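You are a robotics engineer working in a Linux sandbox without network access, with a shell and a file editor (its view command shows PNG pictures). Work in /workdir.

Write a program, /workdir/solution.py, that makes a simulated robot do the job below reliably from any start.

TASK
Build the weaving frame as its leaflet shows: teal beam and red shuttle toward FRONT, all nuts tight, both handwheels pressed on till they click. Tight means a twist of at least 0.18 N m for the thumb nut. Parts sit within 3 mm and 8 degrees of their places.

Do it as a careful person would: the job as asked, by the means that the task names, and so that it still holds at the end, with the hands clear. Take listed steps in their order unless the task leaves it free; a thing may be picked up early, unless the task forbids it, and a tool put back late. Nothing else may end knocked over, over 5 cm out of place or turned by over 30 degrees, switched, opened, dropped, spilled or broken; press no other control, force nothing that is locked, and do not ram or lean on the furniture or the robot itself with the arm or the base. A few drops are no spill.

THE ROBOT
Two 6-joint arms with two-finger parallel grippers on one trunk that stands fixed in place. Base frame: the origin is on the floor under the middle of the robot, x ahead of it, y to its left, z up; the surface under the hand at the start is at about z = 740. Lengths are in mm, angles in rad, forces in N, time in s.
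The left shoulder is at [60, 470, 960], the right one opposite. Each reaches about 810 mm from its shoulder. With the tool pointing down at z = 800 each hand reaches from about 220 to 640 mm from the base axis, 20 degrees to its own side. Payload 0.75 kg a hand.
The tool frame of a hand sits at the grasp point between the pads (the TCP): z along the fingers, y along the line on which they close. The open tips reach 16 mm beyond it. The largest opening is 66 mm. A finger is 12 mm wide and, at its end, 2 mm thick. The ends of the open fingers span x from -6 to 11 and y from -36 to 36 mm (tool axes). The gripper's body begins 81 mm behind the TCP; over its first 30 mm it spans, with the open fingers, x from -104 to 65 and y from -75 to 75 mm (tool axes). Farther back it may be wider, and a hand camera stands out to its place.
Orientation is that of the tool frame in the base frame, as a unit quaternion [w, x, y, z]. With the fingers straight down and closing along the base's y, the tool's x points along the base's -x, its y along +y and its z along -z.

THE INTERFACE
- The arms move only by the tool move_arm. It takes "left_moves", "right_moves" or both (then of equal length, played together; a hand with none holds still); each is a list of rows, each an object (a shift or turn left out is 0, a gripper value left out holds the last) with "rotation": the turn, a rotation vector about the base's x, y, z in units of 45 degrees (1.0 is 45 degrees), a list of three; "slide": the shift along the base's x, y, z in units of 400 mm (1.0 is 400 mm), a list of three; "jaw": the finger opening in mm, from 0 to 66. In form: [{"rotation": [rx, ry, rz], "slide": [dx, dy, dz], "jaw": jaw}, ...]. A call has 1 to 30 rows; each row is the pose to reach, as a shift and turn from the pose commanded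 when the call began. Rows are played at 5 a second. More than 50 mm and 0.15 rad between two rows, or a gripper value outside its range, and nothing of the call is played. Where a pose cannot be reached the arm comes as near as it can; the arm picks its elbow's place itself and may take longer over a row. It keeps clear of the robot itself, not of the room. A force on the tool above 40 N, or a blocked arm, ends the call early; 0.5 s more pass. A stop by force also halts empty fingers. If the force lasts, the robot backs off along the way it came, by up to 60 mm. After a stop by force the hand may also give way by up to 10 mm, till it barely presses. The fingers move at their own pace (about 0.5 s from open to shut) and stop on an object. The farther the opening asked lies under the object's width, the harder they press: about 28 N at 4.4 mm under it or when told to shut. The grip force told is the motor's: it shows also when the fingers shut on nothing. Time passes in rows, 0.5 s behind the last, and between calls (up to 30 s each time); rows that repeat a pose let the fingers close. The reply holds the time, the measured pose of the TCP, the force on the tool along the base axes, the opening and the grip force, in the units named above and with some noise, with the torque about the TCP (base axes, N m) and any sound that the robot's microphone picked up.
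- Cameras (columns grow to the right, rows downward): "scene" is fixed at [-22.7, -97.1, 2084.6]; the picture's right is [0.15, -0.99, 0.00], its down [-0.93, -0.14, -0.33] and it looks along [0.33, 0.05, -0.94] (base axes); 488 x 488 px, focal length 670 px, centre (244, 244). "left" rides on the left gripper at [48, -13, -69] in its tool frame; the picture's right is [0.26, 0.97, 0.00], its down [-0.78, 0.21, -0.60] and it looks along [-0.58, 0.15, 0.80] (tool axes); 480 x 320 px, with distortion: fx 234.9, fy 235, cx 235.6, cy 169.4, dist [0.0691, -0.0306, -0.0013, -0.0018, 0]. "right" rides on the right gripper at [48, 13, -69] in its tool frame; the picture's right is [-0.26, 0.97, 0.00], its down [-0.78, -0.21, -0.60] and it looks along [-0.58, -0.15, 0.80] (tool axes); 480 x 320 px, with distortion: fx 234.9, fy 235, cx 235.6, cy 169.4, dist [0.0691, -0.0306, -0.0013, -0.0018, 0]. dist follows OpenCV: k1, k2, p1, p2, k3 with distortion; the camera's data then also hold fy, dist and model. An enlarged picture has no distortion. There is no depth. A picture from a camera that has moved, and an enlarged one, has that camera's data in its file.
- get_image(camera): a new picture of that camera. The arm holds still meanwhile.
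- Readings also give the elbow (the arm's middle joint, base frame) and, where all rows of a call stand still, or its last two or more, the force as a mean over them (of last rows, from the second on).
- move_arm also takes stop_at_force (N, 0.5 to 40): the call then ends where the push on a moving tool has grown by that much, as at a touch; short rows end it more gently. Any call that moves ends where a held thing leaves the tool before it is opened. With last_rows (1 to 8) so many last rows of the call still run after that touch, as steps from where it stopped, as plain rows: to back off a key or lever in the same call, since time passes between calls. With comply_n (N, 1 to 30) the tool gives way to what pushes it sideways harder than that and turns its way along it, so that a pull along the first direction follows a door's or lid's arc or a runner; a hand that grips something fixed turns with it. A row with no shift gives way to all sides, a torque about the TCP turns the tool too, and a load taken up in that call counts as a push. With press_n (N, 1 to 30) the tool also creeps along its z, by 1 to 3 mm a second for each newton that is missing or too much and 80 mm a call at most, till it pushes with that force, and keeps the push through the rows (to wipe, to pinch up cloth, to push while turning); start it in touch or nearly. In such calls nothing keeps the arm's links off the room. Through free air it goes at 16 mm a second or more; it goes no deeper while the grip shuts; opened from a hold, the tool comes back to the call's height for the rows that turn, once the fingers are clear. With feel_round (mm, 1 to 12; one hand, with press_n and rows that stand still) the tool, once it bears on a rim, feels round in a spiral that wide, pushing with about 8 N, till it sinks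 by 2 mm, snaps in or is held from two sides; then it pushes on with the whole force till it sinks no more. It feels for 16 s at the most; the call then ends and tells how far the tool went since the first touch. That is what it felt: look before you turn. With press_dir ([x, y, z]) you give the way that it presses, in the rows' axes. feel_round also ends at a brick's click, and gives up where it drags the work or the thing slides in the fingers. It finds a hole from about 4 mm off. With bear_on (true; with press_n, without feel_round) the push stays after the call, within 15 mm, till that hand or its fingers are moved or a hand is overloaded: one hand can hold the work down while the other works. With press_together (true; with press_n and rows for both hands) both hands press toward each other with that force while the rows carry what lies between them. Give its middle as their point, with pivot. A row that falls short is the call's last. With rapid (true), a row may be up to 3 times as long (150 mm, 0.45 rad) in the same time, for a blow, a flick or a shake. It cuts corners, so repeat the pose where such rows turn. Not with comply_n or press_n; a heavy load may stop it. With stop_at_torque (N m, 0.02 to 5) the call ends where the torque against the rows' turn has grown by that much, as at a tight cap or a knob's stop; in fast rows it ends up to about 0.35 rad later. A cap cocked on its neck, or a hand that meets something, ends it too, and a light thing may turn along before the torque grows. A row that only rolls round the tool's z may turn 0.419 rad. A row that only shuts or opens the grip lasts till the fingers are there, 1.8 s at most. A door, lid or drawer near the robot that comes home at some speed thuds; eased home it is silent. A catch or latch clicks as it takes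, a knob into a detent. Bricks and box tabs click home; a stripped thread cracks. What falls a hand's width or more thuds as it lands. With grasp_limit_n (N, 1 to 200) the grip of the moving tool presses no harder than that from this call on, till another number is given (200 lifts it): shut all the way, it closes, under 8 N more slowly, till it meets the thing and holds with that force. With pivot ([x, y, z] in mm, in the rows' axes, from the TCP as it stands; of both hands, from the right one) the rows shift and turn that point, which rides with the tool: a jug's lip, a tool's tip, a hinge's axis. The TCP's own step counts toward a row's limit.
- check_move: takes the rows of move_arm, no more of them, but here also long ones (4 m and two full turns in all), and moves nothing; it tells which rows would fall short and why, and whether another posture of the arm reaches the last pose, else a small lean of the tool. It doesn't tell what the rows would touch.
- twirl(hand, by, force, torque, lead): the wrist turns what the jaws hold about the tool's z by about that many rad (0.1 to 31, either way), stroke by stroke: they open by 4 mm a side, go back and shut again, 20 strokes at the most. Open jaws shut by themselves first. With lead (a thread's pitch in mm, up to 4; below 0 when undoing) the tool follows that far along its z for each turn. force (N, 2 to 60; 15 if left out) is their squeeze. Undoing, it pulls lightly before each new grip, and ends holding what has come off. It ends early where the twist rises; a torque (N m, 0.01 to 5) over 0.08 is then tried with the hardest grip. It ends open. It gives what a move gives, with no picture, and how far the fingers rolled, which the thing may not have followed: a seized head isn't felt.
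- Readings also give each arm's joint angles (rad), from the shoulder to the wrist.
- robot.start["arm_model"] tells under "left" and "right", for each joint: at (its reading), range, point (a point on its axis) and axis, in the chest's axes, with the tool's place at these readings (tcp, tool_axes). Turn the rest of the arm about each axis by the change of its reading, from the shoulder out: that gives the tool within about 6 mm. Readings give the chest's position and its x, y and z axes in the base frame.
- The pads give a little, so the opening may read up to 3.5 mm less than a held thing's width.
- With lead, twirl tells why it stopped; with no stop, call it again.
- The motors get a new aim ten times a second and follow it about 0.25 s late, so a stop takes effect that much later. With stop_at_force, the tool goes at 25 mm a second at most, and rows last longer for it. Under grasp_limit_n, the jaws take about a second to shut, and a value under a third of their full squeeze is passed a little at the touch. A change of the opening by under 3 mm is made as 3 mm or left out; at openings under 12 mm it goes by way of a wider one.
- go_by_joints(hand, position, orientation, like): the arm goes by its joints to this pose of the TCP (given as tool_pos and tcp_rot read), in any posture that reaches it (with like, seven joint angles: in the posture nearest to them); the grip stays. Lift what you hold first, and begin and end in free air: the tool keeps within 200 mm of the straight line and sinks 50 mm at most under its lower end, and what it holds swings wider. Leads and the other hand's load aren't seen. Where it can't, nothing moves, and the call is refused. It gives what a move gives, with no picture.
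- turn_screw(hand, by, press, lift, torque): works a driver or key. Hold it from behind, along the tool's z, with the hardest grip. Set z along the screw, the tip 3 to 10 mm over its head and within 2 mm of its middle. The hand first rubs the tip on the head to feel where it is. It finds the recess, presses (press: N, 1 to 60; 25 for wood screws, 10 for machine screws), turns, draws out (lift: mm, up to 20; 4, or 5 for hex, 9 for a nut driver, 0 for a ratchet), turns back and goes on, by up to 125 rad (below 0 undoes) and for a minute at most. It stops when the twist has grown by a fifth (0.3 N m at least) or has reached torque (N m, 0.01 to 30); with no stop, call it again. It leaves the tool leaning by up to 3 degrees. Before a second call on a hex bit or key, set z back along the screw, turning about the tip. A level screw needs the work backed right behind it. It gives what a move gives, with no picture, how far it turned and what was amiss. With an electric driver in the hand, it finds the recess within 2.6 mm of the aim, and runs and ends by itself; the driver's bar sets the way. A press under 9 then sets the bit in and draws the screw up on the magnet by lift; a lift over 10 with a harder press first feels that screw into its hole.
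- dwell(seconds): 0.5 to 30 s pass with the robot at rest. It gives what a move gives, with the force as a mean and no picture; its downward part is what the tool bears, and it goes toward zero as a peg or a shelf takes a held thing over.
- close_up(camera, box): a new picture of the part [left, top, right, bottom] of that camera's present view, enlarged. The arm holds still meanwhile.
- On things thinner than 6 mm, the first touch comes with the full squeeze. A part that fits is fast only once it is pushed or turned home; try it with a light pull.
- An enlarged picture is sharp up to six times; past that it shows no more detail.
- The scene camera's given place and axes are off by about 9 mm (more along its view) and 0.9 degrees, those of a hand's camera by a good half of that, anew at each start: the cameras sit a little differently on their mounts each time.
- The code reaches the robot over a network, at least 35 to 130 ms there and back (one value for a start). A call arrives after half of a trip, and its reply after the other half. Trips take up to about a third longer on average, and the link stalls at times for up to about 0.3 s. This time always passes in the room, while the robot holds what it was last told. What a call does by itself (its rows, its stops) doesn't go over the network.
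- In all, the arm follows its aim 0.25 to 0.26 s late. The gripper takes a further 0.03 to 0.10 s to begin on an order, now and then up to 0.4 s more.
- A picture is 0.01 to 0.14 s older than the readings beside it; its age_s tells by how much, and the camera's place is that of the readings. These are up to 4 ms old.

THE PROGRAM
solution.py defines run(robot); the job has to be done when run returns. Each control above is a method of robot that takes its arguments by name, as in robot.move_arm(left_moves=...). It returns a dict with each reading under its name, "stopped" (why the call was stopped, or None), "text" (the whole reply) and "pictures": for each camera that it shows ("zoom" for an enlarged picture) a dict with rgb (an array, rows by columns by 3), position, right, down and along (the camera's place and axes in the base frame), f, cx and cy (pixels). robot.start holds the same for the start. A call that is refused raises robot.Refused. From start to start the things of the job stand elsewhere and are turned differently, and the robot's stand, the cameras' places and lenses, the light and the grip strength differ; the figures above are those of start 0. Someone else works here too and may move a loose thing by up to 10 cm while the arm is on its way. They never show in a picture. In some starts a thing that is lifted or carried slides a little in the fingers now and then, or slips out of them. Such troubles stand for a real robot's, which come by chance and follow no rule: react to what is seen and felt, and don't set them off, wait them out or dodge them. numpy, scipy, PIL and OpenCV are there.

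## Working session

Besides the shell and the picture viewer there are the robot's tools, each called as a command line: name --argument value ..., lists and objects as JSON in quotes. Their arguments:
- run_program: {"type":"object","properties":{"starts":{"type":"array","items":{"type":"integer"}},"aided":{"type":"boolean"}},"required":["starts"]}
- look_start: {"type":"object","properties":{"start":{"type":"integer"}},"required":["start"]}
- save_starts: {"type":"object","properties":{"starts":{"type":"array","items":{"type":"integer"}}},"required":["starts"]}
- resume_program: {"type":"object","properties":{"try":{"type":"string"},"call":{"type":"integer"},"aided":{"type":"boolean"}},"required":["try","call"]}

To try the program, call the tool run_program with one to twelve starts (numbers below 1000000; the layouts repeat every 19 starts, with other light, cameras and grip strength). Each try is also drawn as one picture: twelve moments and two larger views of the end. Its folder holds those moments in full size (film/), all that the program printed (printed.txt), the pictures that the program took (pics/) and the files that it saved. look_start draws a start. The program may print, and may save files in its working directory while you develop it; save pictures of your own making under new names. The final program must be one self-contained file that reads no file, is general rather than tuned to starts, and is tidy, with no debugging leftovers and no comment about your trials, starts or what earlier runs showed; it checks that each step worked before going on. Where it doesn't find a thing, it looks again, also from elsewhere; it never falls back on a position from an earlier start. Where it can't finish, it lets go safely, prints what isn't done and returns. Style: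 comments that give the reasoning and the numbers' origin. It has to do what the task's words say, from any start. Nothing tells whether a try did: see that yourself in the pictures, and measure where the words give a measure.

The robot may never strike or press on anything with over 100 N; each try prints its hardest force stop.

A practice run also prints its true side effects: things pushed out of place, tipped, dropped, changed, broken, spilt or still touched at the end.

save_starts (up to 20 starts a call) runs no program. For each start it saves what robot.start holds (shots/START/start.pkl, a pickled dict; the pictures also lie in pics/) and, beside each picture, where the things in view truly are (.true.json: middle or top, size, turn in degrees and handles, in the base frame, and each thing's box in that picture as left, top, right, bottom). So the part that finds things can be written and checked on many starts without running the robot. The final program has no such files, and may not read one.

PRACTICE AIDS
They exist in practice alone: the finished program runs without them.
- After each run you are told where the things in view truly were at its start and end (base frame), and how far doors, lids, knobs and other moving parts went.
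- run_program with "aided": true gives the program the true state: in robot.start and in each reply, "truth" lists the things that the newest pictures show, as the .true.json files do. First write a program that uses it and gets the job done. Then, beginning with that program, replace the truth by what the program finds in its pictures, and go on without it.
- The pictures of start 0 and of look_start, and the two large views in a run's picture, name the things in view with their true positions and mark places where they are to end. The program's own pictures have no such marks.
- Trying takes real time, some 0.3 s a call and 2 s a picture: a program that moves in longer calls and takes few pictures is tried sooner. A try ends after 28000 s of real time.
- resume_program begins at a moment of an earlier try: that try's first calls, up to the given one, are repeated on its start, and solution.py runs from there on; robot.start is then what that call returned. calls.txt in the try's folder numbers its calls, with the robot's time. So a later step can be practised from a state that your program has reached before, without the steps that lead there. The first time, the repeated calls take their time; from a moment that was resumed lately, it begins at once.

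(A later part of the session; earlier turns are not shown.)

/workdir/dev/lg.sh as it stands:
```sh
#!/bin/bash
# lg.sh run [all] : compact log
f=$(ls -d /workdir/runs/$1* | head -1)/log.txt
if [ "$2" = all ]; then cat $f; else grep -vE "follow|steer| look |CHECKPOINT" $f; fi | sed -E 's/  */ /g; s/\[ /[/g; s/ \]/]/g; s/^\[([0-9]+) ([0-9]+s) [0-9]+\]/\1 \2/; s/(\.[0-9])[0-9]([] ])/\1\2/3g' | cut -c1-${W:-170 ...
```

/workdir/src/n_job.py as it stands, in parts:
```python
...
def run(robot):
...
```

```bash
cd /workdir/dev; W=150 ./lg.sh 064_start109 all | grep -n -E "drag|PLAN|TROUBLE|measured|MOVE" | tail -90 | cut -c1-150
```

```text
1015:815 1144s drag 3 [18.84 8.01 25.9] [-16.3 7.2 -1.] -0.3 19.5 0.89
1016:816 1145s drag 3 [18.78 7.95 26.2] [-15.9 4.1 -4.9] -0.3 19.5 0.86
1017:817 1146s drag 3 [18.64 7.78 28.6] [-17.7 5.4 -7.9] -0.3 19.5 0.68
1018:819 1148s dragged [7.89 7.46 29.0]
1026:824 1153s measured [7.67 9.96 30.6]
1028:824 1153s MOVE nut left 2.51 to [95. -70.] lean [0. 0. -1.]
1033:827 1158s TROUBLE the nut is not where it was 
1047:835 1170s MOVE nut left 3.06 to [95. -70.] lean [0. 0. -1.]
1083:861 1211s TROUBLE a nut is not on its stud 
1170:953 1381s >> 'stopped in row 9 (left hand): the torque grew by the amount asked; the commanded pose is now the measured one' stopped in row 9 (le
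1178:958 1387s MOVE wheel right 3.14 to [-66. -89.] lean [0. 0.26 -0.9]
1183:961 1395s TROUBLE the wheel is not where it was 
1219:986 1450s MOVE wheel right 3.43 to [-66. -89.] lean [0. 0.5 -0.87]
1224:989 1458s TROUBLE the wheel is not where it was 
1257:1012 1508s PLAN [(6, 87, 16), (-43, 6, -19)] [] 9.93
1268:1020 1546s drag 0 [5.57 9.63 -52.5] [-0.4 1.9 3.4] 0.0 19.4 -0.02
1269:1021 1546s drag 0 [6.3 8.55 -15.83] [-0.0 -4.9 -0.1] 0.5 19.4 -0.06
1270:1022 1548s drag 0 [6.09 7.47 5.5] [-0.4 -8.7 0.0] 0.5 19.4 0.03
1271:1023 1548s drag 0 [6.29 5.5 20.02] [-1.4 -11.3 0.2] 0.3 19.5 0.36
1272:1024 1549s drag 0 [5.86 4.16 19.8] [-1.5 -13.3 2.0] 0.2 19.4 0.2
1273:1025 1550s drag 1 [8.26 8.08 -34.9] [-2.3 -12.0 2.7] 0.0 19.4 0.29
1274:1026 1551s drag 2 [6.9 6.73 -61.59] [-4.2 -9.0 1.7] -0.0 19.4 0.3
1275:1027 1552s drag 4 [9.87 6.64 -115.3] [-7.6 -2.9 0.6] -0.1 19.4 -0.08
1276:1028 1553s drag 5 [5.26 5.15 -82.2] [-6.9 0.0 1.3] 0.2 19.4 0.05
1277:1029 1554s drag 6 [6.07 6.06 -62.3] [-6.8 0.5 0.2] 0.2 19.4 -0.05
1278:1030 1555s drag 6 [4.87 4.36 -22.7] [-8.5 -1.5 2.6] 0.6 19.7 -0.02
1279:1031 1556s drag 7 [10.14 8.35 -39.4] [-9.6 -1.7 3.1] 0.5 19.8 0.18
1280:1032 1557s drag 8 [4.9 2.81 -50.75] [-8.8 0.3 1.9] 0.2 19.4 0.05
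1281:1033 1558s drag 9 [10.27 5.52 -65.8] [-9.3 1.6 1.2] 0.5 19.4 0.09
1282:1034 1559s drag 10 [8.17 3.98 -52.6] [-10.4 1.3 1.5] 0.3 19.4 0.04
1283:1035 1560s drag 10 [5.67 3.07 -7.3] [-11.4 1.8 3.5] 0.5 19.7 0.07
1284:1036 1561s drag 11 [6.64 1.96 -46.6] [-11.1 3.2 2.5] 0.2 19.4 0.25
1285:1037 1562s drag 12 [8.23 4. -56.93] [-8.7 1.1 -0.2] 0.2 19.4 0.12
1286:1038 1563s drag 13 [13.2 5.48 -66.08] [-11.9 2.9 3.4] 0.5 19.5 -0.08
1287:1039 1564s drag 14 [-1.47 -3.17 -0.6] [-10.7 3.8 2.0] 0.2 19.4 0.05
1288:1040 1565s drag 14 [-1.57 -3.1 2.07] [-9.9 4.3 0.5] -0.0 19.4 0.03
1289:1041 1566s drag 14 [-1.68 -3.08 2.3] [-12. 5.5 2.9] 0.1 19.4 0.04
1290:1042 1567s drag 14 [-1.77 -3.1 0.67] [-10.8 5.5 1.8] -0.1 19.4 0.03
1291:1043 1568s drag 14 [-1.89 -3. -2.54] [-9.6 6.5 0.0] -0.1 19.4 0.06
1292:1044 1569s drag 14 [-1.91 -2.93 -3.6] [-11.3 8.9 2.5] -0.1 19.4 -0.02
1293:1045 1570s drag 14 [-2.19 -2.83 -7.1] [-12.0 9.9 0.6] -0.1 19.4 0.02
1294:1046 1571s drag 14 [-2.31 -2.72 -6.0] [-6.7 9.1 3.5] -0.2 19.4 0.02
1295:1048 1573s dragged [2.56 3.02 5.3]
1303:1053 1579s measured [-1.4 3.44 21.27]
1305:1053 1579s PLAN [(-35, 3, -6)] [] 11.88
1315:1061 1614s drag 0 [-4.83 -6.26 -26.9] [2.0 -2.3 4.2] -0.0 19.4 -0.13
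1316:1062 1615s drag 0 [-4.79 -6.3 -24.02] [-0.7 5. 0.4] 0.2 19.4 -0.22
1317:1063 1616s drag 0 [-4.76 -6.1 -19.55] [-0.6 5.2 3.1] 0.3 19.4 -0.13
1318:1064 1616s drag 0 [-4.75 -6.08 -14.4] [-3.1 9.8 2.1] 0.2 19.4 -0.06
1319:1065 1618s drag 0 [-4.93 -5.81 -12.9] [-3.9 12.3 3.1] 0.2 19.4 0.11
1320:1066 1619s drag 0 [-4.9 -5.72 -10.47] [-1.4 12.5 3.8] 0.4 19.4 0.15
1321:1067 1620s drag 0 [-4.85 -5.3 -9.81] [-2.1 17.0 3.2] 0.1 19.4 0.16
1322:1068 1620s drag 2 [-4.44 -9.46 -42.3] [0.3 9.6 0.1] -0.2 19.4 0.18
1323:1069 1622s drag 2 [-2.03 -6.62 -27.5] [-4.6 17.4 2.9] 0.2 19.4 0.18
1324:1070 1622s drag 4 [-8.53 -11.45 -56.3] [-0.8 10.7 -0.4] -0.1 19.4 0.22
1325:1071 1624s drag 5 [-10.17 -9.65 -48.2] [2.2 8.1 1.5] -0.0 19.4 0.37
1326:1072 1625s drag 5 [-9.25 -8.26 -34.8] [1.3 12.4 0.4] 0.3 19.4 0.22
1327:1073 1626s drag 7 [-5.14 -7.57 -38.9] [1.6 9.9 -0.6] 0.0 19.4 -0.01
1328:1074 1627s drag 7 [-5.29 -7.14 -35.6] [-2.5 19.4 3.7] 0.3 19.4 0.02
1329:1075 1628s drag 8 [-6.69 -5.35 -24.2] [1.3 12.3 0.0] -0.1 19.4 0.19
1330:1076 1629s drag 9 [-9.51 -7.77 -50.1] [0.2 13.3 0.4] 0.0 19.4 0.2
1331:1077 1630s drag 9 [-9.2 -7.29 -27.83] [2.5 11.6 2.4] 0.3 19.4 0.19
1332:1078 1631s drag 11 [8.69 6.15 8.5] [0.2 10.4 -0.4] -0.2 19.4 0.29
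1333:1079 1632s drag 11 [10.28 7.16 13.0] [3.3 0.6 7.3] 0.1 19.4 0.38
1334:1080 1633s drag 11 [10.32 7.14 16.7] [0.8 2.4 0.0] 0.1 19.4 0.43
1335:1081 1634s drag 11 [10.31 6.94 19.4] [-1.8 0.0 3.2] 0.1 19.4 0.52
1336:1082 1635s drag 11 [10.32 6.94 19.9] [-0.1 -6.8 3.9] 0.0 19.4 0.6
1337:1083 1636s drag 11 [10.07 6.83 21.0] [-1.0 -9.1 3.3] 0.0 19.4 0.64
1338:1084 1637s drag 11 [10.1 6.64 20.6] [-3.11 -9. -1.9] -0.1 19.4 0.63
1339:1086 1639s dragged [-8.56 -7.32 -19.3]
1347:1091 1645s measured [-6.8 -5.41 -5.96]
1349:1091 1645s MOVE wheel left 8.39 to [-134. -220. 23.4] lean [0. -0.71 -0.7]
1354:1094 1654s TROUBLE the wheel is not where it was 
1413:1149 1800s TROUBLE not to be found: wheel 
1464:1198 1928s TROUBLE not to be found: wheel 
1478:1208 1948s MOVE wheel right 2.86 to [-66. -89.] lean [0. 0.26 -0.9]
1482:1210 1956s TROUBLE the wheel is not where it was 
1537:1256 2073s MOVE wheel right 3.07 to [-66. -89.] lean [0. 0.26 -0.9]
1541:1258 2080s TROUBLE the wheel is not where it was 
1600:1312 2230s TROUBLE not to be found: wheel 
1628:1336 2286s MOVE wheel right 3.07 to [-66. -89.] lean [0. 0.26 -0.9]
1632:1338 2292s TROUBLE the wheel is not where it was 
1658:1357 2335s MOVE wheel right 3.77 to [66. -89.] lean [0. 0.5 -0.87]
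1663:1360 2345s TROUBLE the wheel is not where it was 
1688:1380 2392s MOVE wheel left 8.09 to [-134. -220. 23.4] lean [0. -0.71 -0.7]
1692:1382 2405s TROUBLE the wheel is not where it was 
1737:1421 2500s MOVE wheel left 14.59 to [87.57 219.6 8.0] lean [0. 0.7 -0.7]
1742:1424 2514s TROUBLE the wheel is not where it was 
1761:1439 2544s MOVE wheel right 3.15 to [-66. -89.] lean [0. 0.5 -0.87]
1765:1441 2550s TROUBLE the wheel is not where it was 
```

```bash
cd /workdir/dev; W=150 ./lg.sh 064_start109 all | awk '$1>=735 && $1<=830' | grep -E "drag|PLAN|TROUBLE|measured|MOVE|frame " | cut -c1-130
```

```text
770 1082s >> 'stopped in row 4 (left hand): the torque grew by the amount asked; the commanded pose is now the measured one' stopp
774 1086s PLAN [(-42, -19, -9)] [] 18.14
782 1104s drag 0 [2.15 -10.1 -23.03] [-0.6 2.5 1.9] -0.1 19.4 0.43
783 1105s drag 0 [1.92 -10.04 -22.5] [-5.7 9.0 8.0] 0.1 19.4 0.52
784 1106s drag 0 [1.52 -10.03 -20.1] [-12.5 15.8 14.5] 0.1 19.4 0.88
785 1107s drag 0 [1.26 -9.92 -18.9] [-16.3 23.0 17.8] 0.1 19.5 1.56
786 1108s dragged [5.65 142.65 236.4]
791 1114s frame 0.91 [0.14 -0.6 -0.3 -4.3 -1.1 4.3]
791 1114s measured [5.52 142.59 240.3]
791 1114s TROUBLE the frame does not follow the hand 
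795 1118s frame 0.96 [-0. -0.04 -0.1 -6.6 -2.7 -0.1]
795 1118s PLAN [(-59, 123, -1)] [] 16.33
802 1131s drag 0 [-10.07 0.05 -33.8] [-0.8 1.0 3.3] 0.1 19.4 0.1
803 1132s drag 0 [-9.95 -0.07 -33.0] [10.0 -8.9 3.7] 0.1 19.4 0.04
804 1133s drag 0 [-5.3 -2.21 -9.45] [12.5 -10.6 2.9] 0.2 19.4 0.08
805 1134s drag 1 [-14.51 -2.37 -39.4] [13.1 -9.0 0.9] 0.1 19.4 -0.16
806 1135s drag 2 [-10.44 -2.95 -34.6] [12.8 -7.2 1.8] 0.0 19.4 0.04
807 1136s drag 2 [-5.41 -3.7 -14.95] [12.3 -5.6 1.7] 0.1 19.4 0.03
808 1137s drag 3 [-5.09 -3.63 -10.7] [14.0 -5.4 1.5] 0.1 19.4 -0.0
809 1138s drag 3 [-4.73 -3.32 -7.3] [12.9 -2.1 1.2] 0.2 19.4 0.3
810 1139s drag 3 [-1.34 -2.75 2.7] [13.4 -2.9 2.5] -0.0 19.4 0.24
811 1140s drag 3 [16.25 6.75 43.7] [4.2 0.2 -2.0] -0.1 19.4 0.25
812 1141s drag 3 [18.91 8.12 42.3] [-1.7 3.8 -1.0] -0.3 19.4 0.59
813 1142s drag 3 [18.98 8.15 32.] [-9.6 7.1 1.8] -0.2 19.4 0.77
814 1143s drag 3 [18.85 8.07 28.0] [-15.1 8.9 4.] -0.3 19.4 0.94
815 1144s drag 3 [18.84 8.01 25.9] [-16.3 7.2 -1.] -0.3 19.5 0.89
816 1145s drag 3 [18.78 7.95 26.2] [-15.9 4.1 -4.9] -0.3 19.5 0.86
817 1146s drag 3 [18.64 7.78 28.6] [-17.7 5.4 -7.9] -0.3 19.5 0.68
819 1148s dragged [7.89 7.46 29.0]
824 1153s frame 0.77 [-0.21 0.3 0.0 0.7 -3.5 -2.9]
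824 1153s measured [7.67 9.96 30.6]
824 1153s MOVE nut left 2.51 to [95. -70.] lean [0. 0. -1.]
827 1158s TROUBLE the nut is not where it was 
```

```bash
cd /workdir/dev; ls; grep -l "drag" *.py | head; sed -n 1,200p ../src/i_bench.py
```

```text
all.sh
ba.pkl
ba.py
basic.py
body.pkl
cal011.pkl
cam.py
core.py
devlog.py
diag.py
e1.py
e10.py
e11.py
e12.py
e13.py
e14.py
e15.py
e16.py
e17.py
e18.py
e19.py
e2.py
e20.py
e21.py
e22.py
e23.py
e24.py
e25.py
e26.py
e27.py
e28.py
e3.py
e30.py
e4.py
e40.py
e41.py
e42.py
e43.py
e44.py
e45.py
e5.py
ed.py
full.py
geo0_T.pkl
grid0.py
grip0.pkl
lg.sh
mounts0.pkl
off.py
plot.py
pshapes.py
replay.py
res.sh
show.py
sim.py
slat.py
slat2.py
src_bak1
src_bak2
src_bak3
src_bak4
src_bak5
src_bak6
src_bak7
stats.py
sv0.pkl
sv23.pkl
sv24.pkl
sv25.pkl
sv26.pkl
sv27.pkl
sv29.pkl
sv31.pkl
sv34.pkl
sv36.pkl
t1.py
t10.py
t100.py
t101.py
t102.py
t103.py
t104.py
t105.py
t106.py
t107.py
t108.py
t109.py
t11.py
t110.py
t12.py
t13.py
t14.py
t15.py
t16.py
t17.py
t18.py
t19.py
t2.py
t20.py
t21.py
t22.py
t23.py
t24.py
t25.py
t26.py
t27.py
t28.py
t29.py
t3.py
t30.py
t31.py
t32.py
t33.py
t34.py
t35.py
t36.py
t37.py
t38.py
t39.py
t4.py
t40.py
t41.py
t42.py
t43.py
t44.py
t45.py
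t46.py
t47.py
t48.py
t49.py
t5.py
t50.py
t6.py
t60.py
t61.py
t62.py
t7.py
t70.py
t71.py
t72.py
t73.py
t74.py
t75.py
t76.py
t77.py
t78.py
t8.py
t80.py
t81.py
t82.py
t83.py
t84.py
t85.py
t86.py
t87.py
t88.py
t89.py
t9.py
t90.py
t91.py
t92.py
t93.py
t94.py
t95.py
t96.py
t97.py
t98.py
t99.py
unused.py
v.py
v5.py
vv.py
x.py
zm.py
zp.py
zz.py
sim.py
stats.py
t94.py
t95.py
t99.py

# ======================================================================================
# The bench: what is known of the room, getting about in it, and looking at things.
# ======================================================================================

DOWN = spin(EY, np.pi)  # the tool pointing down, its camera on the robot's side
REST = np.array([0.7, -0.62, 2.2, 0.0, 1.56, 0.7])  # folded beside the mat, hand high
CLOTH = Shape([box(both(130), (440, 620), (TABLE_Z, 65), "table")])  # where it may hide a part
MAT_OVER_FLOOR = 749.0  # the table's 740 and the mat's 9; the calibration refines it


class Bench:
    def __init__(self, robot):
        self.robot = robot
        self.arms = [Arm(robot, name) for name in ("left", "right")]
        self.arms[0].other, self.arms[1].other = self.arms[::-1]
        self.fixtures = [Thing(name, SHAPES[name], pose()) for name in ("mat", "table")]
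        self.parts = [Thing(name, SHAPES[name]) for name, kind in KINDS.items()
                      for _ in range(kind[0])]
        self.base, self.surveyed = self.parts[0], False
        self.failures = 0  # each one changes what is tried next

    @property
    def things(self):
        return self.fixtures + [part for part in self.parts if part.T is not None]

    def heights(self, without=(), more=()):
        placed = [(t.shape, t.T) for t in self.things
                  if t.holder is None and t not in without and t.name != "table"]
        if any(part.T is None for part in self.parts):  # then keep over the tallest of them
            placed.append((Shape([box(both(260), both(430), (0, 95), "wood")]), pose()))
        return Heights(self.arms[0].model.stand(), placed + list(more))

    def route(self, arm, goal):
        """Joint knots to the goal that keep clear, by way of raised poses if need be."""
        points, heights = arm.outline(), self.heights()

        def raised(q, lift):
            T = arm.model.tool(q)
            inward = unit((arm.model.stand() @ links(arm.side, q)[0] - T)[:3, 3] * (1, 1, 0))
            poses = np.array([pose(EZ * lift + inward * pull) @ T for pull in (0, 20, 50, 90)])
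            able = np.flatnonzero(arm.reaches(poses) > 0)
            return [arm.model.joints(poses[able[0]])] if lift and len(able) else []

        lifts = sorted(itertools.product((0, 25, 50, 90, 140), repeat=2), key=sum)
        for margin, (first, last) in itertools.product((12.0, 6.0), lifts):
            knots = [arm.q] + raised(arm.q, first) + raised(goal, last) + [goal]
            path = np.concatenate([np.linspace(a, b, 2 + int(np.abs(b - a).max() / 0.015))
                                   for a, b in zip(knots, knots[1:])])
            poses, spare = arm.model.tool(path), arm.spare(path)
            # The ends may be tighter than the way between them, and straight up is always out.
            gone, left = gap(poses[0], poses), gap(poses, poses[-1])
            starting, ending = (np.linalg.norm(way[:, :3], axis=1) < 2 * margin for way in (gone, left))
            starting |= ((np.linalg.norm(gone[:, :2], axis=1) < margin) & (gone[:, 2] > 0)
                         & (np.linalg.norm(gone[:, 3:], axis=1) < 3 * DEG))
            if (spare.min() >= min(spare[0] - 0.01, max(spare[-1], -0.04) - 0.01, 0)
                    and heights.clear(poses[~starting & ~ending], points, margin).all()
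                    and heights.clear(poses[ending | starting & (first == 0)], points, 0.8).all()):
                hands, arms = arm.off_other(poses, points), arm.off_other_arm(path) - 80
                if all(room.min() >= min(room[0] - 3, 2 * margin) for room in (hands, arms)):
                    return knots[1:]
        raise Trouble(f"no free way for the {arm.name} arm", arm.load)

    def travel(self, arm, goal, jaw=None, alone=True):
        """Takes an arm to these joint readings through free air. Unless both are to work
        together, the other one first goes to its rest."""
        if alone:
            try:
                self.rest(arm.other)
            except Trouble:  # this one may be in its way
                self.rest(arm)
                self.rest(arm.other)
        knots = self.route(arm, goal)
        arm.bias = pose()
        reply = arm.follow(arm.paced(knots, 36 if arm.load is None else 26), jaw)
        far, turned = size_of(gap(arm.tool, arm.model.tool(goal)))
        if reply["stopped"] or far > 20 or turned > 6:
            log('travel', arm.q - goal)  #DEV
            raise Trouble(f"the {arm.name} arm was held up on its way")

    def rest(self, arm):
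        if np.abs(arm.q - REST).max() > 0.1:
            self.travel(arm, REST, alone=False)

    def outlooks(self, arm, target, distance):
        """The joint readings and tool poses that show a point ahead of the fingers, with the
        heading and the two leans of each, and how steeply it looks down."""
        mount = arm.model.mount()
        spot = carry(mount, unit(np.array([0, -0.36, 1])) * distance)  # clear of the fingers
        out = unit((target - arm.shoulder) * (1, 1, 0))
        choices = np.array(list(itertools.product(
            range(-180, 180, 15), range(-30, 61, 10), range(-30, 31, 15)))) * DEG
        tilts = Rotation.from_rotvec(choices[:, 1:2] * np.cross(out, EZ) + choices[:, 2:] * out)
        poses = hinge(2, choices[:, 0]) @ DOWN
        poses[:, :3, :3] = tilts.as_matrix() @ poses[:, :3, :3]
        poses[:, :3, 3] = target - poses[:, :3, :3] @ spot
        steepness = -unit(target - (poses @ mount)[:, :3, 3])[:, 2]
        good = (arm.reaches(poses) > 0.02) & (steepness > 0.45)
        return arm.model.joints(poses)[good], poses[good], choices[good], steepness[good]

    def viewpoints(self, arm, target, distance, heading=None, lean=(0, 0)):
        """Joint readings that show a point, best first."""
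        q, poses, choices, steepness = self.outlooks(arm, target, distance)
        cost = np.linalg.norm(choices[:, 1:] - np.array(lean) * DEG, axis=1) + 3 * (1 - steepness)
        cost += (0.15 * np.abs(q - arm.q).max(1) if heading is None
                 else 0.7 * np.abs(wrap(choices[:, 0] - heading * DEG)))
        good = np.argsort(cost)[:120]
        return q[good[self.heights().clear(poses[good], arm.outline(), 12.0)]]

    def view_of(self, arm, target, distance, heading=None, lean=(0, 0)):
        """Goes and looks at a point. Returns None if this arm cannot get it in view."""
        for farther in (1.0, 1.25, 1.6):
            goals = self.viewpoints(arm, np.array(target, float), distance * farther, heading, lean)
            if len(goals):
                self.travel(arm, goals[0], WIDEST if arm.load is None else None)
                return arm.look()
        return None

    def calibrate(self, arm):
        """Finds the camera's seat and the arm's errors. Returns views of its half of the mat."""
        side = arm.side
        # The first view takes in a corner of the mat, which tells the bold squares apart.
        corner, distance = np.array([-120, side * 290.0, 0]), 290 - 25 * (self.failures % 4)
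        self.travel(arm, self.viewpoints(arm, corner, distance, (0, 25, -25)[self.failures % 3])[0])
        shots = []
        for opening in (22.0, 42.0, WIDEST):
            arm.grip(opening)
            shots.append((arm.shoot(), arm.opening))
        arm.model.first_mount, agrees = find_mount(side, shots)
        log('mount', arm.name, gap(nominal_mount(side), arm.model.first_mount) * [1, 1, 1, 1e3, 1e3, 1e3], agrees)  #DEV
        if agrees < ENOUGH:
            raise Trouble(f"the {arm.name} hand's camera does not make out its fingers")
        if not arm.look(shots[-1][0]).placed:
            for distance, heading in ((220, 0), (200, 30), (240, -30), (170, 0)):
                view = self.view_of(arm, (-125, side * 305, 0), distance, side * heading)
                if view is not None and view.placed:
                    break
            else:
                raise Trouble(f"the {arm.name} hand's camera does not make out the mat's grid")
        # Headings and leans differ, so that each joint's error shows.
        views = [self.view_of(arm, (x, side * y, 0), 250, side * heading, (ahead, side * aside))
                 for x, y, heading, ahead, aside in (
                     (-110, 200, 0, 0, 0), (-70, 320, 60, -10, 15), (70, 320, 15, 0, -15),
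                     (90, 200, -30, 10, 0), (0, 200, -75, 20, 15), (-120, 50, -30, 10, -15),
                     (60, 30, 0, 20, 0))]
        views = [view for view in views if view is not None]
        if sum(view.placed for view in views) < 4:
            raise Trouble(f"the {arm.name} hand's views of the mat do not agree")
        return views

    def unfold(self):
        """From wherever they start, both arms go outward, level or rising, to their rests."""
        paths = [arm.paced(arm.straight(arm.model.tool(REST)), 36) for arm in self.arms]
        count = max(len(path) for path in paths)
        rows = {arm.name + "_moves": arm.rows(arm.aims(np.r_[path, [REST] * count][:count])[0], WIDEST)
                for arm, path in zip(self.arms, paths)}
        self.arms[0].note(self.robot.move_arm(**rows))

    def nearest_arms(self, point):
        """The arms, the nearer one first; but one with a load comes last."""
        return sorted(self.arms, key=lambda arm: (arm.load is not None,
                                                  np.linalg.norm(arm.shoulder - point)))

    def look_at(self, point, distance, heading=None):
        for arm in self.nearest_arms(point):
            view = self.view_of(arm, point, distance, heading)
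            if view is not None:
                return view
        return None

    def side_views(self, arm, part, T, more=(), shunned=()):
        """The joint readings and tool poses from which an arm's camera sees the face of a long
        part at pose T, best first, and their costs. more: what else may hide it."""
        half = (part.shape.high - part.shape.low) / 2
        along = np.eye(3)[half.argmax()]
        target, points = carry(T, part.shape.middle), carry(T, SKINS[part.name][::5])
        q, poses = (np.concatenate(v) for v in zip(*[self.outlooks(arm, target, far)[:2]
                                                     for far in (190, 230, 280)]))
        mount = arm.model.mount()
        cameras = (poses @ mount)[:, :3, 3]
        sight = unit(target - cameras)
        cost = (np.linalg.norm(target - cameras, axis=1) / 150 + 0.15 * np.abs(q - arm.q).max(1)
                + 4 * np.linalg.norm(np.abs(sight @ T[:3, :3]) - np.where(along, 0.3, 0.67), axis=1))
        for view in shunned:
            cost += 1.5 * (sight @ unit(target - view.T[:3, 3]) > np.cos(25 * DEG))
        # Both ends should be in the picture, and clear of the fingers.
        ends = carry(T, part.shape.middle + np.outer(both(0.95), half * along))
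        ends = inverse(poses @ mount) @ np.r_[ends.T, [[1, 1]]]
        ends = (ends[:, :3] / ends[:, 2:3]).swapaxes(1, 2).reshape(-1, 3)
        fingers = [(Thing("fingers", fingers_shape(WIDEST)), inverse(mount))]
        lost = cast(fingers, np.zeros(3), ends)[1] != UNKNOWN
        cost += (lost | (np.abs(ends[:, :2]) > (0.95, 0.66)).any(1)).reshape(-1, 2).sum(1)
        stage = [(Thing("cloth", CLOTH), pose())] + [
            (t, t.T) for t in self.things if t in self.parts and t is not part and t.holder is None]
        cells = np.rint(6 * sight) @ (400, 20, 1)
        for cell in np.unique(cells):
            camera = cameras[cells == cell].mean(0)
            met = cast(stage + list(more), camera, unit(points - camera))[0]
            cost[cells == cell] += 6 * np.mean(met < np.linalg.norm(points - camera, axis=1) - 4)
        best = np.argsort(cost)[:900]
```

```bash
cd /workdir/dev; cat lg.sh; cat > t111.py <<'E'
import glob,re,subprocess,sys,numpy as np
rows=[]
for d in sorted(glob.glob('/workdir/runs/06[0-4]_start*')+glob.glob('/workdir/runs/05[6-9]_start*')):
    name=d.split('/')[-1]
    out=subprocess.run(['./lg.sh',name,'all'],capture_output=True,text=True,env={'W':'200','PATH':'/usr/bin:/bin:/usr/local/bin'}).stdout
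    cur=[]
    for l in out.splitlines():
        m=re.match(r'(\d+) \d+s drag (\d+) \[(.*?)\] \[(.*?)\]',l)
        if m: cur.append((int(m[2]),np.array(m[3].split(),float),np.array(m[4].split(),float)))
        m=re.match(r'(\d+) \d+s measured \[(.*?)\]',l)
        if m and cur:
            last=cur[-1][0]; k=next(i for i,c in enumerate(cur) if c[0]==last)
            # direction of travel: last step before nearest became last
            j=max([i for i,c in enumerate(cur) if c[0]<last-0] or [0]); way=cur[j][1][:2]/np.linalg.norm(cur[j][1][:2])
            along=[c[1][:2]@way for c in cur[j:]]
            rows.append((name,m[1],len(cur),last,min(along),max(c[2][2] for c in cur),max(np.hypot(*c[2][:2]) for c in cur),np.array(m[2].split(),float),np.round(along,0)))
            cur=[]
print(len(rows))
o=np.array([r[4] for r in rows]); print('overshoot pct',np.percentile(-o,[50,75,90,95,99]).round(1))
print('Fz',np.percentile([r[5] for r in rows],[50,75,90,95,99]).round(1),'pull',np.percentile([r[6] for r in rows],[50,75,90,95,99]).round(1))
for r in rows:
    if r[4]<-6 or r[5]>9 or r[6]>20: print(r[0],r[1],r[2],r[3],'over %.0f Fz %.0f pull %.0f'%(-r[4],r[5],r[6]),r[7].round(0),r[8][:9])
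E
python t111.py
```

```text
#!/bin/bash
# lg.sh run [all] : compact log
f=$(ls -d /workdir/runs/$1* | head -1)/log.txt
if [ "$2" = all ]; then cat $f; else grep -vE "follow|steer| look |CHECKPOINT" $f; fi | sed -E 's/  */ /g; s/\[ /[/g; s/ \]/]/g; s/^\[([0-9]+) ([0-9]+s) [0-9]+\]/\1 \2/; s/(\.[0-9])[0-9]([] ])/\1\2/3g' | cut -c1-${W:-170}
192
overshoot pct [-0.8  1.3  4.7  9.5 17.7]
Fz [ 4.6  6.6  8.3 10.5 17. ] pull [13.9 16.  28.  29.5 30.7]
057_start61 127 22 10 over 15 Fz 7 pull 14 [  6.  -6. -14.] [  7.  -8. -15. -15. -13. -13.  -1.]
057_start67 166 25 12 over 9 Fz 4 pull 11 [1. 0. 8.] [10.  3.  3. -8. -9. -9. -9. -7. -7.]
057_start73 1219 18 14 over 1 Fz 10 pull 24 [-2. -1.  2.] [11. -1.]
060_start78 443 15 12 over -0 Fz 12 pull 15 [-2. -1. -0.] [11.  0.]
060_start79 836 13 10 over -2 Fz 9 pull 15 [ -1.   3. -18.] [13.  2.]
060_start83 795 17 14 over -1 Fz 10 pull 14 [  0.  -3. -26.] [11.  1.]
060_start85 730 16 3 over 11 Fz 6 pull 18 [-1. -4. -4.] [ 12. -11. -11. -11. -10. -10. -10. -10.  -4.]
060_start86 399 16 3 over 16 Fz 5 pull 14 [  9.  -2. -28.] [  7. -16. -16. -16. -16. -12.  -5.  -2.]
060_start87 935 13 5 over -0 Fz 13 pull 22 [ 7.  3. 33.] [12.  3.  1.  1.  0.  0.  0.]
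060_start87 1217 13 10 over -1 Fz 11 pull 21 [-1.  2. -8.] [13.  1.]
062_start90 771 3 0 over -10 Fz 17 pull 27 [-11.  34. 161.] [10. 10. 10.]
062_start91 989 18 14 over -1 Fz 14 pull 22 [-3.  5. 37.] [13.  3.  1.]
062_start93 155 24 11 over 10 Fz 5 pull 12 [ 1.  2. -9.] [  7.   5.   3.  -9. -10. -10.  -8.  -8.  -5.]
062_start97 510 9 3 over 1 Fz 12 pull 19 [ 1.  2. 25.] [ 8.  3.  2. -1.]
062_start98 1049 14 6 over -11 Fz 7 pull 25 [   2.   -2. -293.] [15. 13. 11. 11.]
062_start98 1119 8 2 over -10 Fz 11 pull 32 [ -31.  -19. -504.] [14. 10. 10.]
062_start98 1215 9 1 over -8 Fz 7 pull 29 [ -26.    1. -441.] [9. 8. 9.]
062_start98 1247 8 0 over -8 Fz 7 pull 27 [ -23.   17. -349.] [10. 10. 10.  8.  8.  8.  8.  8.]
062_start98 1284 11 2 over -12 Fz 2 pull 21 [ -13.  -17. -199.] [12. 15.]
062_start98 1348 7 0 over -10 Fz 7 pull 29 [ -24.   18. -343.] [11. 10. 11. 10. 10. 10. 10.]
062_start98 1365 4 0 over -10 Fz 11 pull 30 [ -16.   -8. -199.] [11. 11. 10. 10.]
062_start98 1385 8 0 over -9 Fz 8 pull 29 [ -26.   17. -343.] [12. 11. 11. 10. 10. 10. 10.  9.]
062_start98 1406 9 0 over -10 Fz 7 pull 30 [ -25.   17. -344.] [11. 10. 10. 10. 10. 10. 10. 10. 10.]
062_start98 1427 8 0 over -9 Fz 7 pull 28 [ -25.   17. -345.] [11. 10. 10. 10. 10. 10. 10.  9.]
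062_start98 1448 8 0 over -9 Fz 6 pull 29 [ -23.   16. -347.] [11. 10. 10.  9.  9.  9.  9.  9.]
062_start98 1469 8 0 over -10 Fz 7 pull 30 [ -26.   17. -342.] [11. 11. 11. 10. 10. 10. 10. 10.]
062_start98 1490 9 0 over -9 Fz 8 pull 31 [ -25.   17. -344.] [11. 10. 10.  9.  9.  9.  9.  9.  9.]
062_start98 1510 7 0 over -10 Fz 7 pull 28 [ -24.   17. -345.] [10. 10. 10. 10. 10. 10. 10.]
062_start98 1531 9 0 over -8 Fz 7 pull 30 [ -25.   16. -344.] [11. 10. 10.  8.  8.  8.  8.  8.  8.]
062_start98 1551 8 0 over -8 Fz 6 pull 30 [ -24.   16. -346.] [11. 10. 10.  8.  8.  8.  8.  8.]
062_start98 1576 8 0 over -9 Fz 6 pull 31 [ -25.   17. -345.] [11. 11. 11.  9.  9.  9.  9.  9.]
062_start98 1596 8 0 over -8 Fz 8 pull 28 [ -25.   17. -344.] [11. 11. 10.  8.  9.  8.  8.  8.]
062_start98 1616 8 0 over -9 Fz 6 pull 28 [ -25.   16. -343.] [10. 10. 10. 10.  9.  9.  9.  9.]
062_start98 1638 9 0 over -9 Fz 8 pull 31 [ -25.   17. -345.] [11. 10. 10.  9.  9.  9.  9.  9.  9.]
062_start98 1659 8 0 over -9 Fz 6 pull 28 [ -24.   17. -343.] [10. 10. 10.  9.  9.  9.  9.  9.]
062_start98 1678 7 0 over -10 Fz 7 pull 28 [ -25.   17. -348.] [11. 10. 10. 10. 10. 10. 10.]
062_start98 1699 9 0 over -9 Fz 6 pull 29 [ -24.   16. -342.] [10. 10.  9.  9.  9.  9.  9.  9.  9.]
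062_start98 1719 8 0 over -9 Fz 8 pull 29 [ -25.   16. -346.] [11. 10. 10.  9.  9.  9.  9.  9.]
062_start98 1740 8 0 over -9 Fz 6 pull 30 [ -25.   17. -343.] [11. 10. 10.  9.  9.  9.  9.  9.]
063_start92 375 18 5 over 8 Fz 4 pull 13 [ -5.  -4. -19.] [14. -7. -7. -8. -8. -6. -6. -6. -6.]
064_start100 493 16 3 over 14 Fz 6 pull 15 [-10.  -0. -70.] [  5. -12. -14. -13. -13. -12.]
064_start102 780 16 14 over -3 Fz 9 pull 15 [ 2. -1. 50.] [10.  3.]
064_start104 621 14 4 over 19 Fz 4 pull 13 [-4. -0. 22.] [ 16.   7.   6.   4. -19. -19. -19. -15.  -1.]
064_start104 932 17 4 over 8 Fz 4 pull 16 [ 0.  7. -3.] [15.  4.  3.  3.  3. -8. -8. -8. -8.]
064_start108 541 25 13 over 6 Fz 6 pull 13 [ 6. -5. 19.] [14. -5. -5. -5. -5. -5. -6. -6. -4.]
064_start108 573 18 5 over 9 Fz 4 pull 13 [-6.  2. 30.] [14. -7. -9. -9. -9. -8. -7. -7. -6.]
064_start109 791 4 0 over -10 Fz 18 pull 28 [  6. 143. 240.] [10. 10. 10. 10.]
064_start109 824 16 3 over 20 Fz 4 pull 19 [ 8. 10. 31.] [  7.   6.   6.   3. -17. -20. -20. -20. -20.]
064_start109 1091 24 11 over 13 Fz 7 pull 20 [-7. -5. -6.] [ 12. -11. -13. -13. -12. -12. -12. -12.]
064_start110 906 24 14 over 18 Fz 8 pull 17 [-5. -5. 52.] [ 11. -18. -17. -17.  -4.  -0.]
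064_start111 967 3 0 over -9 Fz 17 pull 22 [-13. 122. 528.] [9. 9. 9.]
064_start111 1001 17 14 over -2 Fz 10 pull 16 [  -2.   18. -134.] [11.  2.]
```

```bash
cd /workdir/dev; grep -c "sees_load" ../src/k_handling.py; grep -n "seat.felt" ../src/*.py; cat t97.py; sed -n 200,276p ../src/i_bench.py
```

```text
3
../src/k_handling.py:276:            move.seat.felt = perched and self.slide_in(arm, part.world, False)
../src/k_handling.py:277:            if move.seat.felt or part.name == "wheel" and self.at_seat(part, move.seat):
../src/k_handling.py:514:            least, lead = (0.3, -0.05) if seat.felt else (0.42, 0.16 - 0.04 * len(views))
../src/n_job.py:59:            seat.felt = False
../src/n_job.py:74:        if move.seat.felt:
# dry run of the whole plan from the first complete checkpoint
from t94 import *
import t94, core
def quiet(*a,**k): pass
Job.make_way.__globals__['log']=quiet
for d in sys.argv[1:]:
    d='/workdir/runs/'+d
    for c in sorted(int(os.path.basename(f)[:-4]) for f in glob.glob(d+'/state/*.pkl')):
        b=full(f'{d}/state/{c}.pkl'); t=time.time()
        if all(p.T is not None for p in b.parts): break
    print(d[-11:],dry(b,None,70),len(b.due),f'[{time.time()-t:.0f}s]',flush=True)
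        best = np.argsort(cost)[:900]
        best = best[self.heights().clear(poses[best], arm.outline(), 12.0)]
        return q[best], poses[best], cost[best]

    def look_across(self, part, shunned):
        """A view of a long part from the side, by a free hand, and from elsewhere than before."""
        offers = [(cost[0], arm, q[0]) for arm in self.arms if arm.load is None
                  for q, _, cost in [self.side_views(arm, part, part.T, (), shunned)] if len(q)]
        if not offers:
            return None
        _, arm, q = min(offers, key=lambda offer: offer[0])
        self.travel(arm, q, WIDEST)
        return arm.look()

    def haunts(self, name):
        """The poses at which a part is looked for first."""
        return [pose(place) for place in HOLDERS.get(name, ())]

    def find_all(self, parts, views, near=None):
        """Finds the parts whose places are unknown. While some stay missing, it goes and
        looks at doubtful matches and where the views show least, first round the place where
        they last were. With more views, it is content with weaker matches."""
        spots = np.array(list(itertools.product(range(-180, 301, 30), range(-390, 481, 30), [0.0])))
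        spots = spots[on_table(spots)]
        wanted = np.where((np.abs(spots[:, :2] - (0, 30)) < (190, 400)).all(1), 1, 0.2)
        if near is not None:
            wanted += 8 * (np.linalg.norm((spots - near)[:, :2], axis=1) < 130)
        close = np.linalg.norm(spots[:, None] - spots, axis=2) < 75
        views, counted, studied = list(views), 0, []
        caps = [part for part in parts if part.name == "cap" and part.T is None]
        for round_ in range(18):
            hints = []
            for name in KINDS:
                missing = [part for part in parts if part.name == name and part.T is None]
                if missing and views:
                    hints += search(missing, self.haunts(name), views, self.things,
                                    self.arms[0].model.stand(), max(0.7 - 0.05 * round_, ENOUGH))
            if all(part.T is not None for part in parts):
                # Seen from above only, a cap's height and which way up it lies are in doubt.
                fresh = [cap for cap in caps
                         if all(np.linalg.norm(cap.middle - place) > 25 for place in studied)]
                if not fresh:
                    return
                for cap in fresh:
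                    studied.append(cap.middle)
                    first = [view for view in [self.look_across(cap, ())] if view]
                    views += first + [view for view in [self.look_across(cap, first)] if view]
                for cap in fresh:
                    cap.T = None
                continue
            for view in views[counted:]:
                depth, pixels = view.depth(spots), view.project(spots)
                met = cast(view.stage(self.things), view.T[:3, 3], view.rays(pixels))[0]
                wanted[view.holds(pixels, 15) & (met > depth - 25) & (depth < 380)] *= 0.3
            counted = len(views)
            spot = np.argmax(close @ wanted)
            target = hints[0] if hints and round_ % 2 == 0 else spots[spot]
            wanted[np.linalg.norm(spots - target, axis=1) < 75] *= 0.5
            view = self.look_at(target, 230, (0, 50, -50)[round_ % 3])
            views += [view] * (view is not None)
        raise Trouble("not to be found: " + ", ".join(part.name for part in parts if part.T is None))

    def survey(self):
        """Finds the mat, calibrates both arms and finds all parts, each time from the start."""
        for arm in self.arms:
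            self.rest(arm)
        replies = self.robot.start, self.robot.get_image(camera="scene")
        mat = find_mat([reply["pictures"]["scene"] for reply in replies], MAT_OVER_FLOOR)
        log('mat', mat[:3, 3], yaw_of(mat) / DEG)  #DEV
        if mat is None:
            raise Trouble("the mat is not to be found")
        for arm in self.arms:
            arm.model, arm.bias = Calibration(arm.side, inverse(mat)), pose()
        for part in self.parts:
            part.T = None
        self.find_all(self.parts, [view for arm in self.arms for view in self.calibrate(arm)])
        self.surveyed = True
```

```bash
cd /workdir/dev; cat t94.py | head -70; grep -n "class Trouble" -B1 -A8 ../src/h_arm.py | head -3
```

```text
# kinematic dry run of the wheel step from the first wheel checkpoint of each run
from t60 import *
import time
def dry(b,until='wheel',limit=14):
    out=[]
    def drag(arm,grasp,opening,track): b.put_frame(track[-1]); out.append('D')
    def carry_out(move):
        p=move.part
        if p.holder: p.holder.load=None; p.holder=None
        if move.seat is None: p.T=move.goal; out.append('P'+p.name[0])
        else:
            out.append(f'{move.arm.name[0]}{p.name[:2]}'+(f'({b.softness(move.arm,move.seat):.1f})' if p.name=='wheel' else ''))
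            p.T=b.base.T@move.seat.T; b.put_in(p,move.seat); move.seat.done=True
    b.drag=drag; b.carry_out=carry_out
    for k in range(limit):
        if not b.due or (until and b.due[0].name!=until): break
        try: b.advance()
        except Trouble as e: out.append('!'+str(e)); break
    return ' '.join(out)
if __name__=='__main__':
  for d in sys.argv[1:]:
    d='/workdir/runs/'+d
    for c in sorted(int(os.path.basename(f)[:-4]) for f in glob.glob(d+'/state/*.pkl')):
        s=pickle.load(open(f'{d}/state/{c}.pkl','rb'))
        if sum(s['done'])==12: break
    else: continue
    res=[]
    for soft in (4.3,99):
        b=full(f'{d}/state/{c}.pkl'); b.softest=soft; t=time.time()
        res.append(dry(b)+f' [{time.time()-t:.0f}s]')
    print(d[-11:],c,' || '.join(res),flush=True)
29-
30:class Trouble(Exception):
31-    """A step did not come out as it should. A thing or a place may be named that is in doubt."""
```

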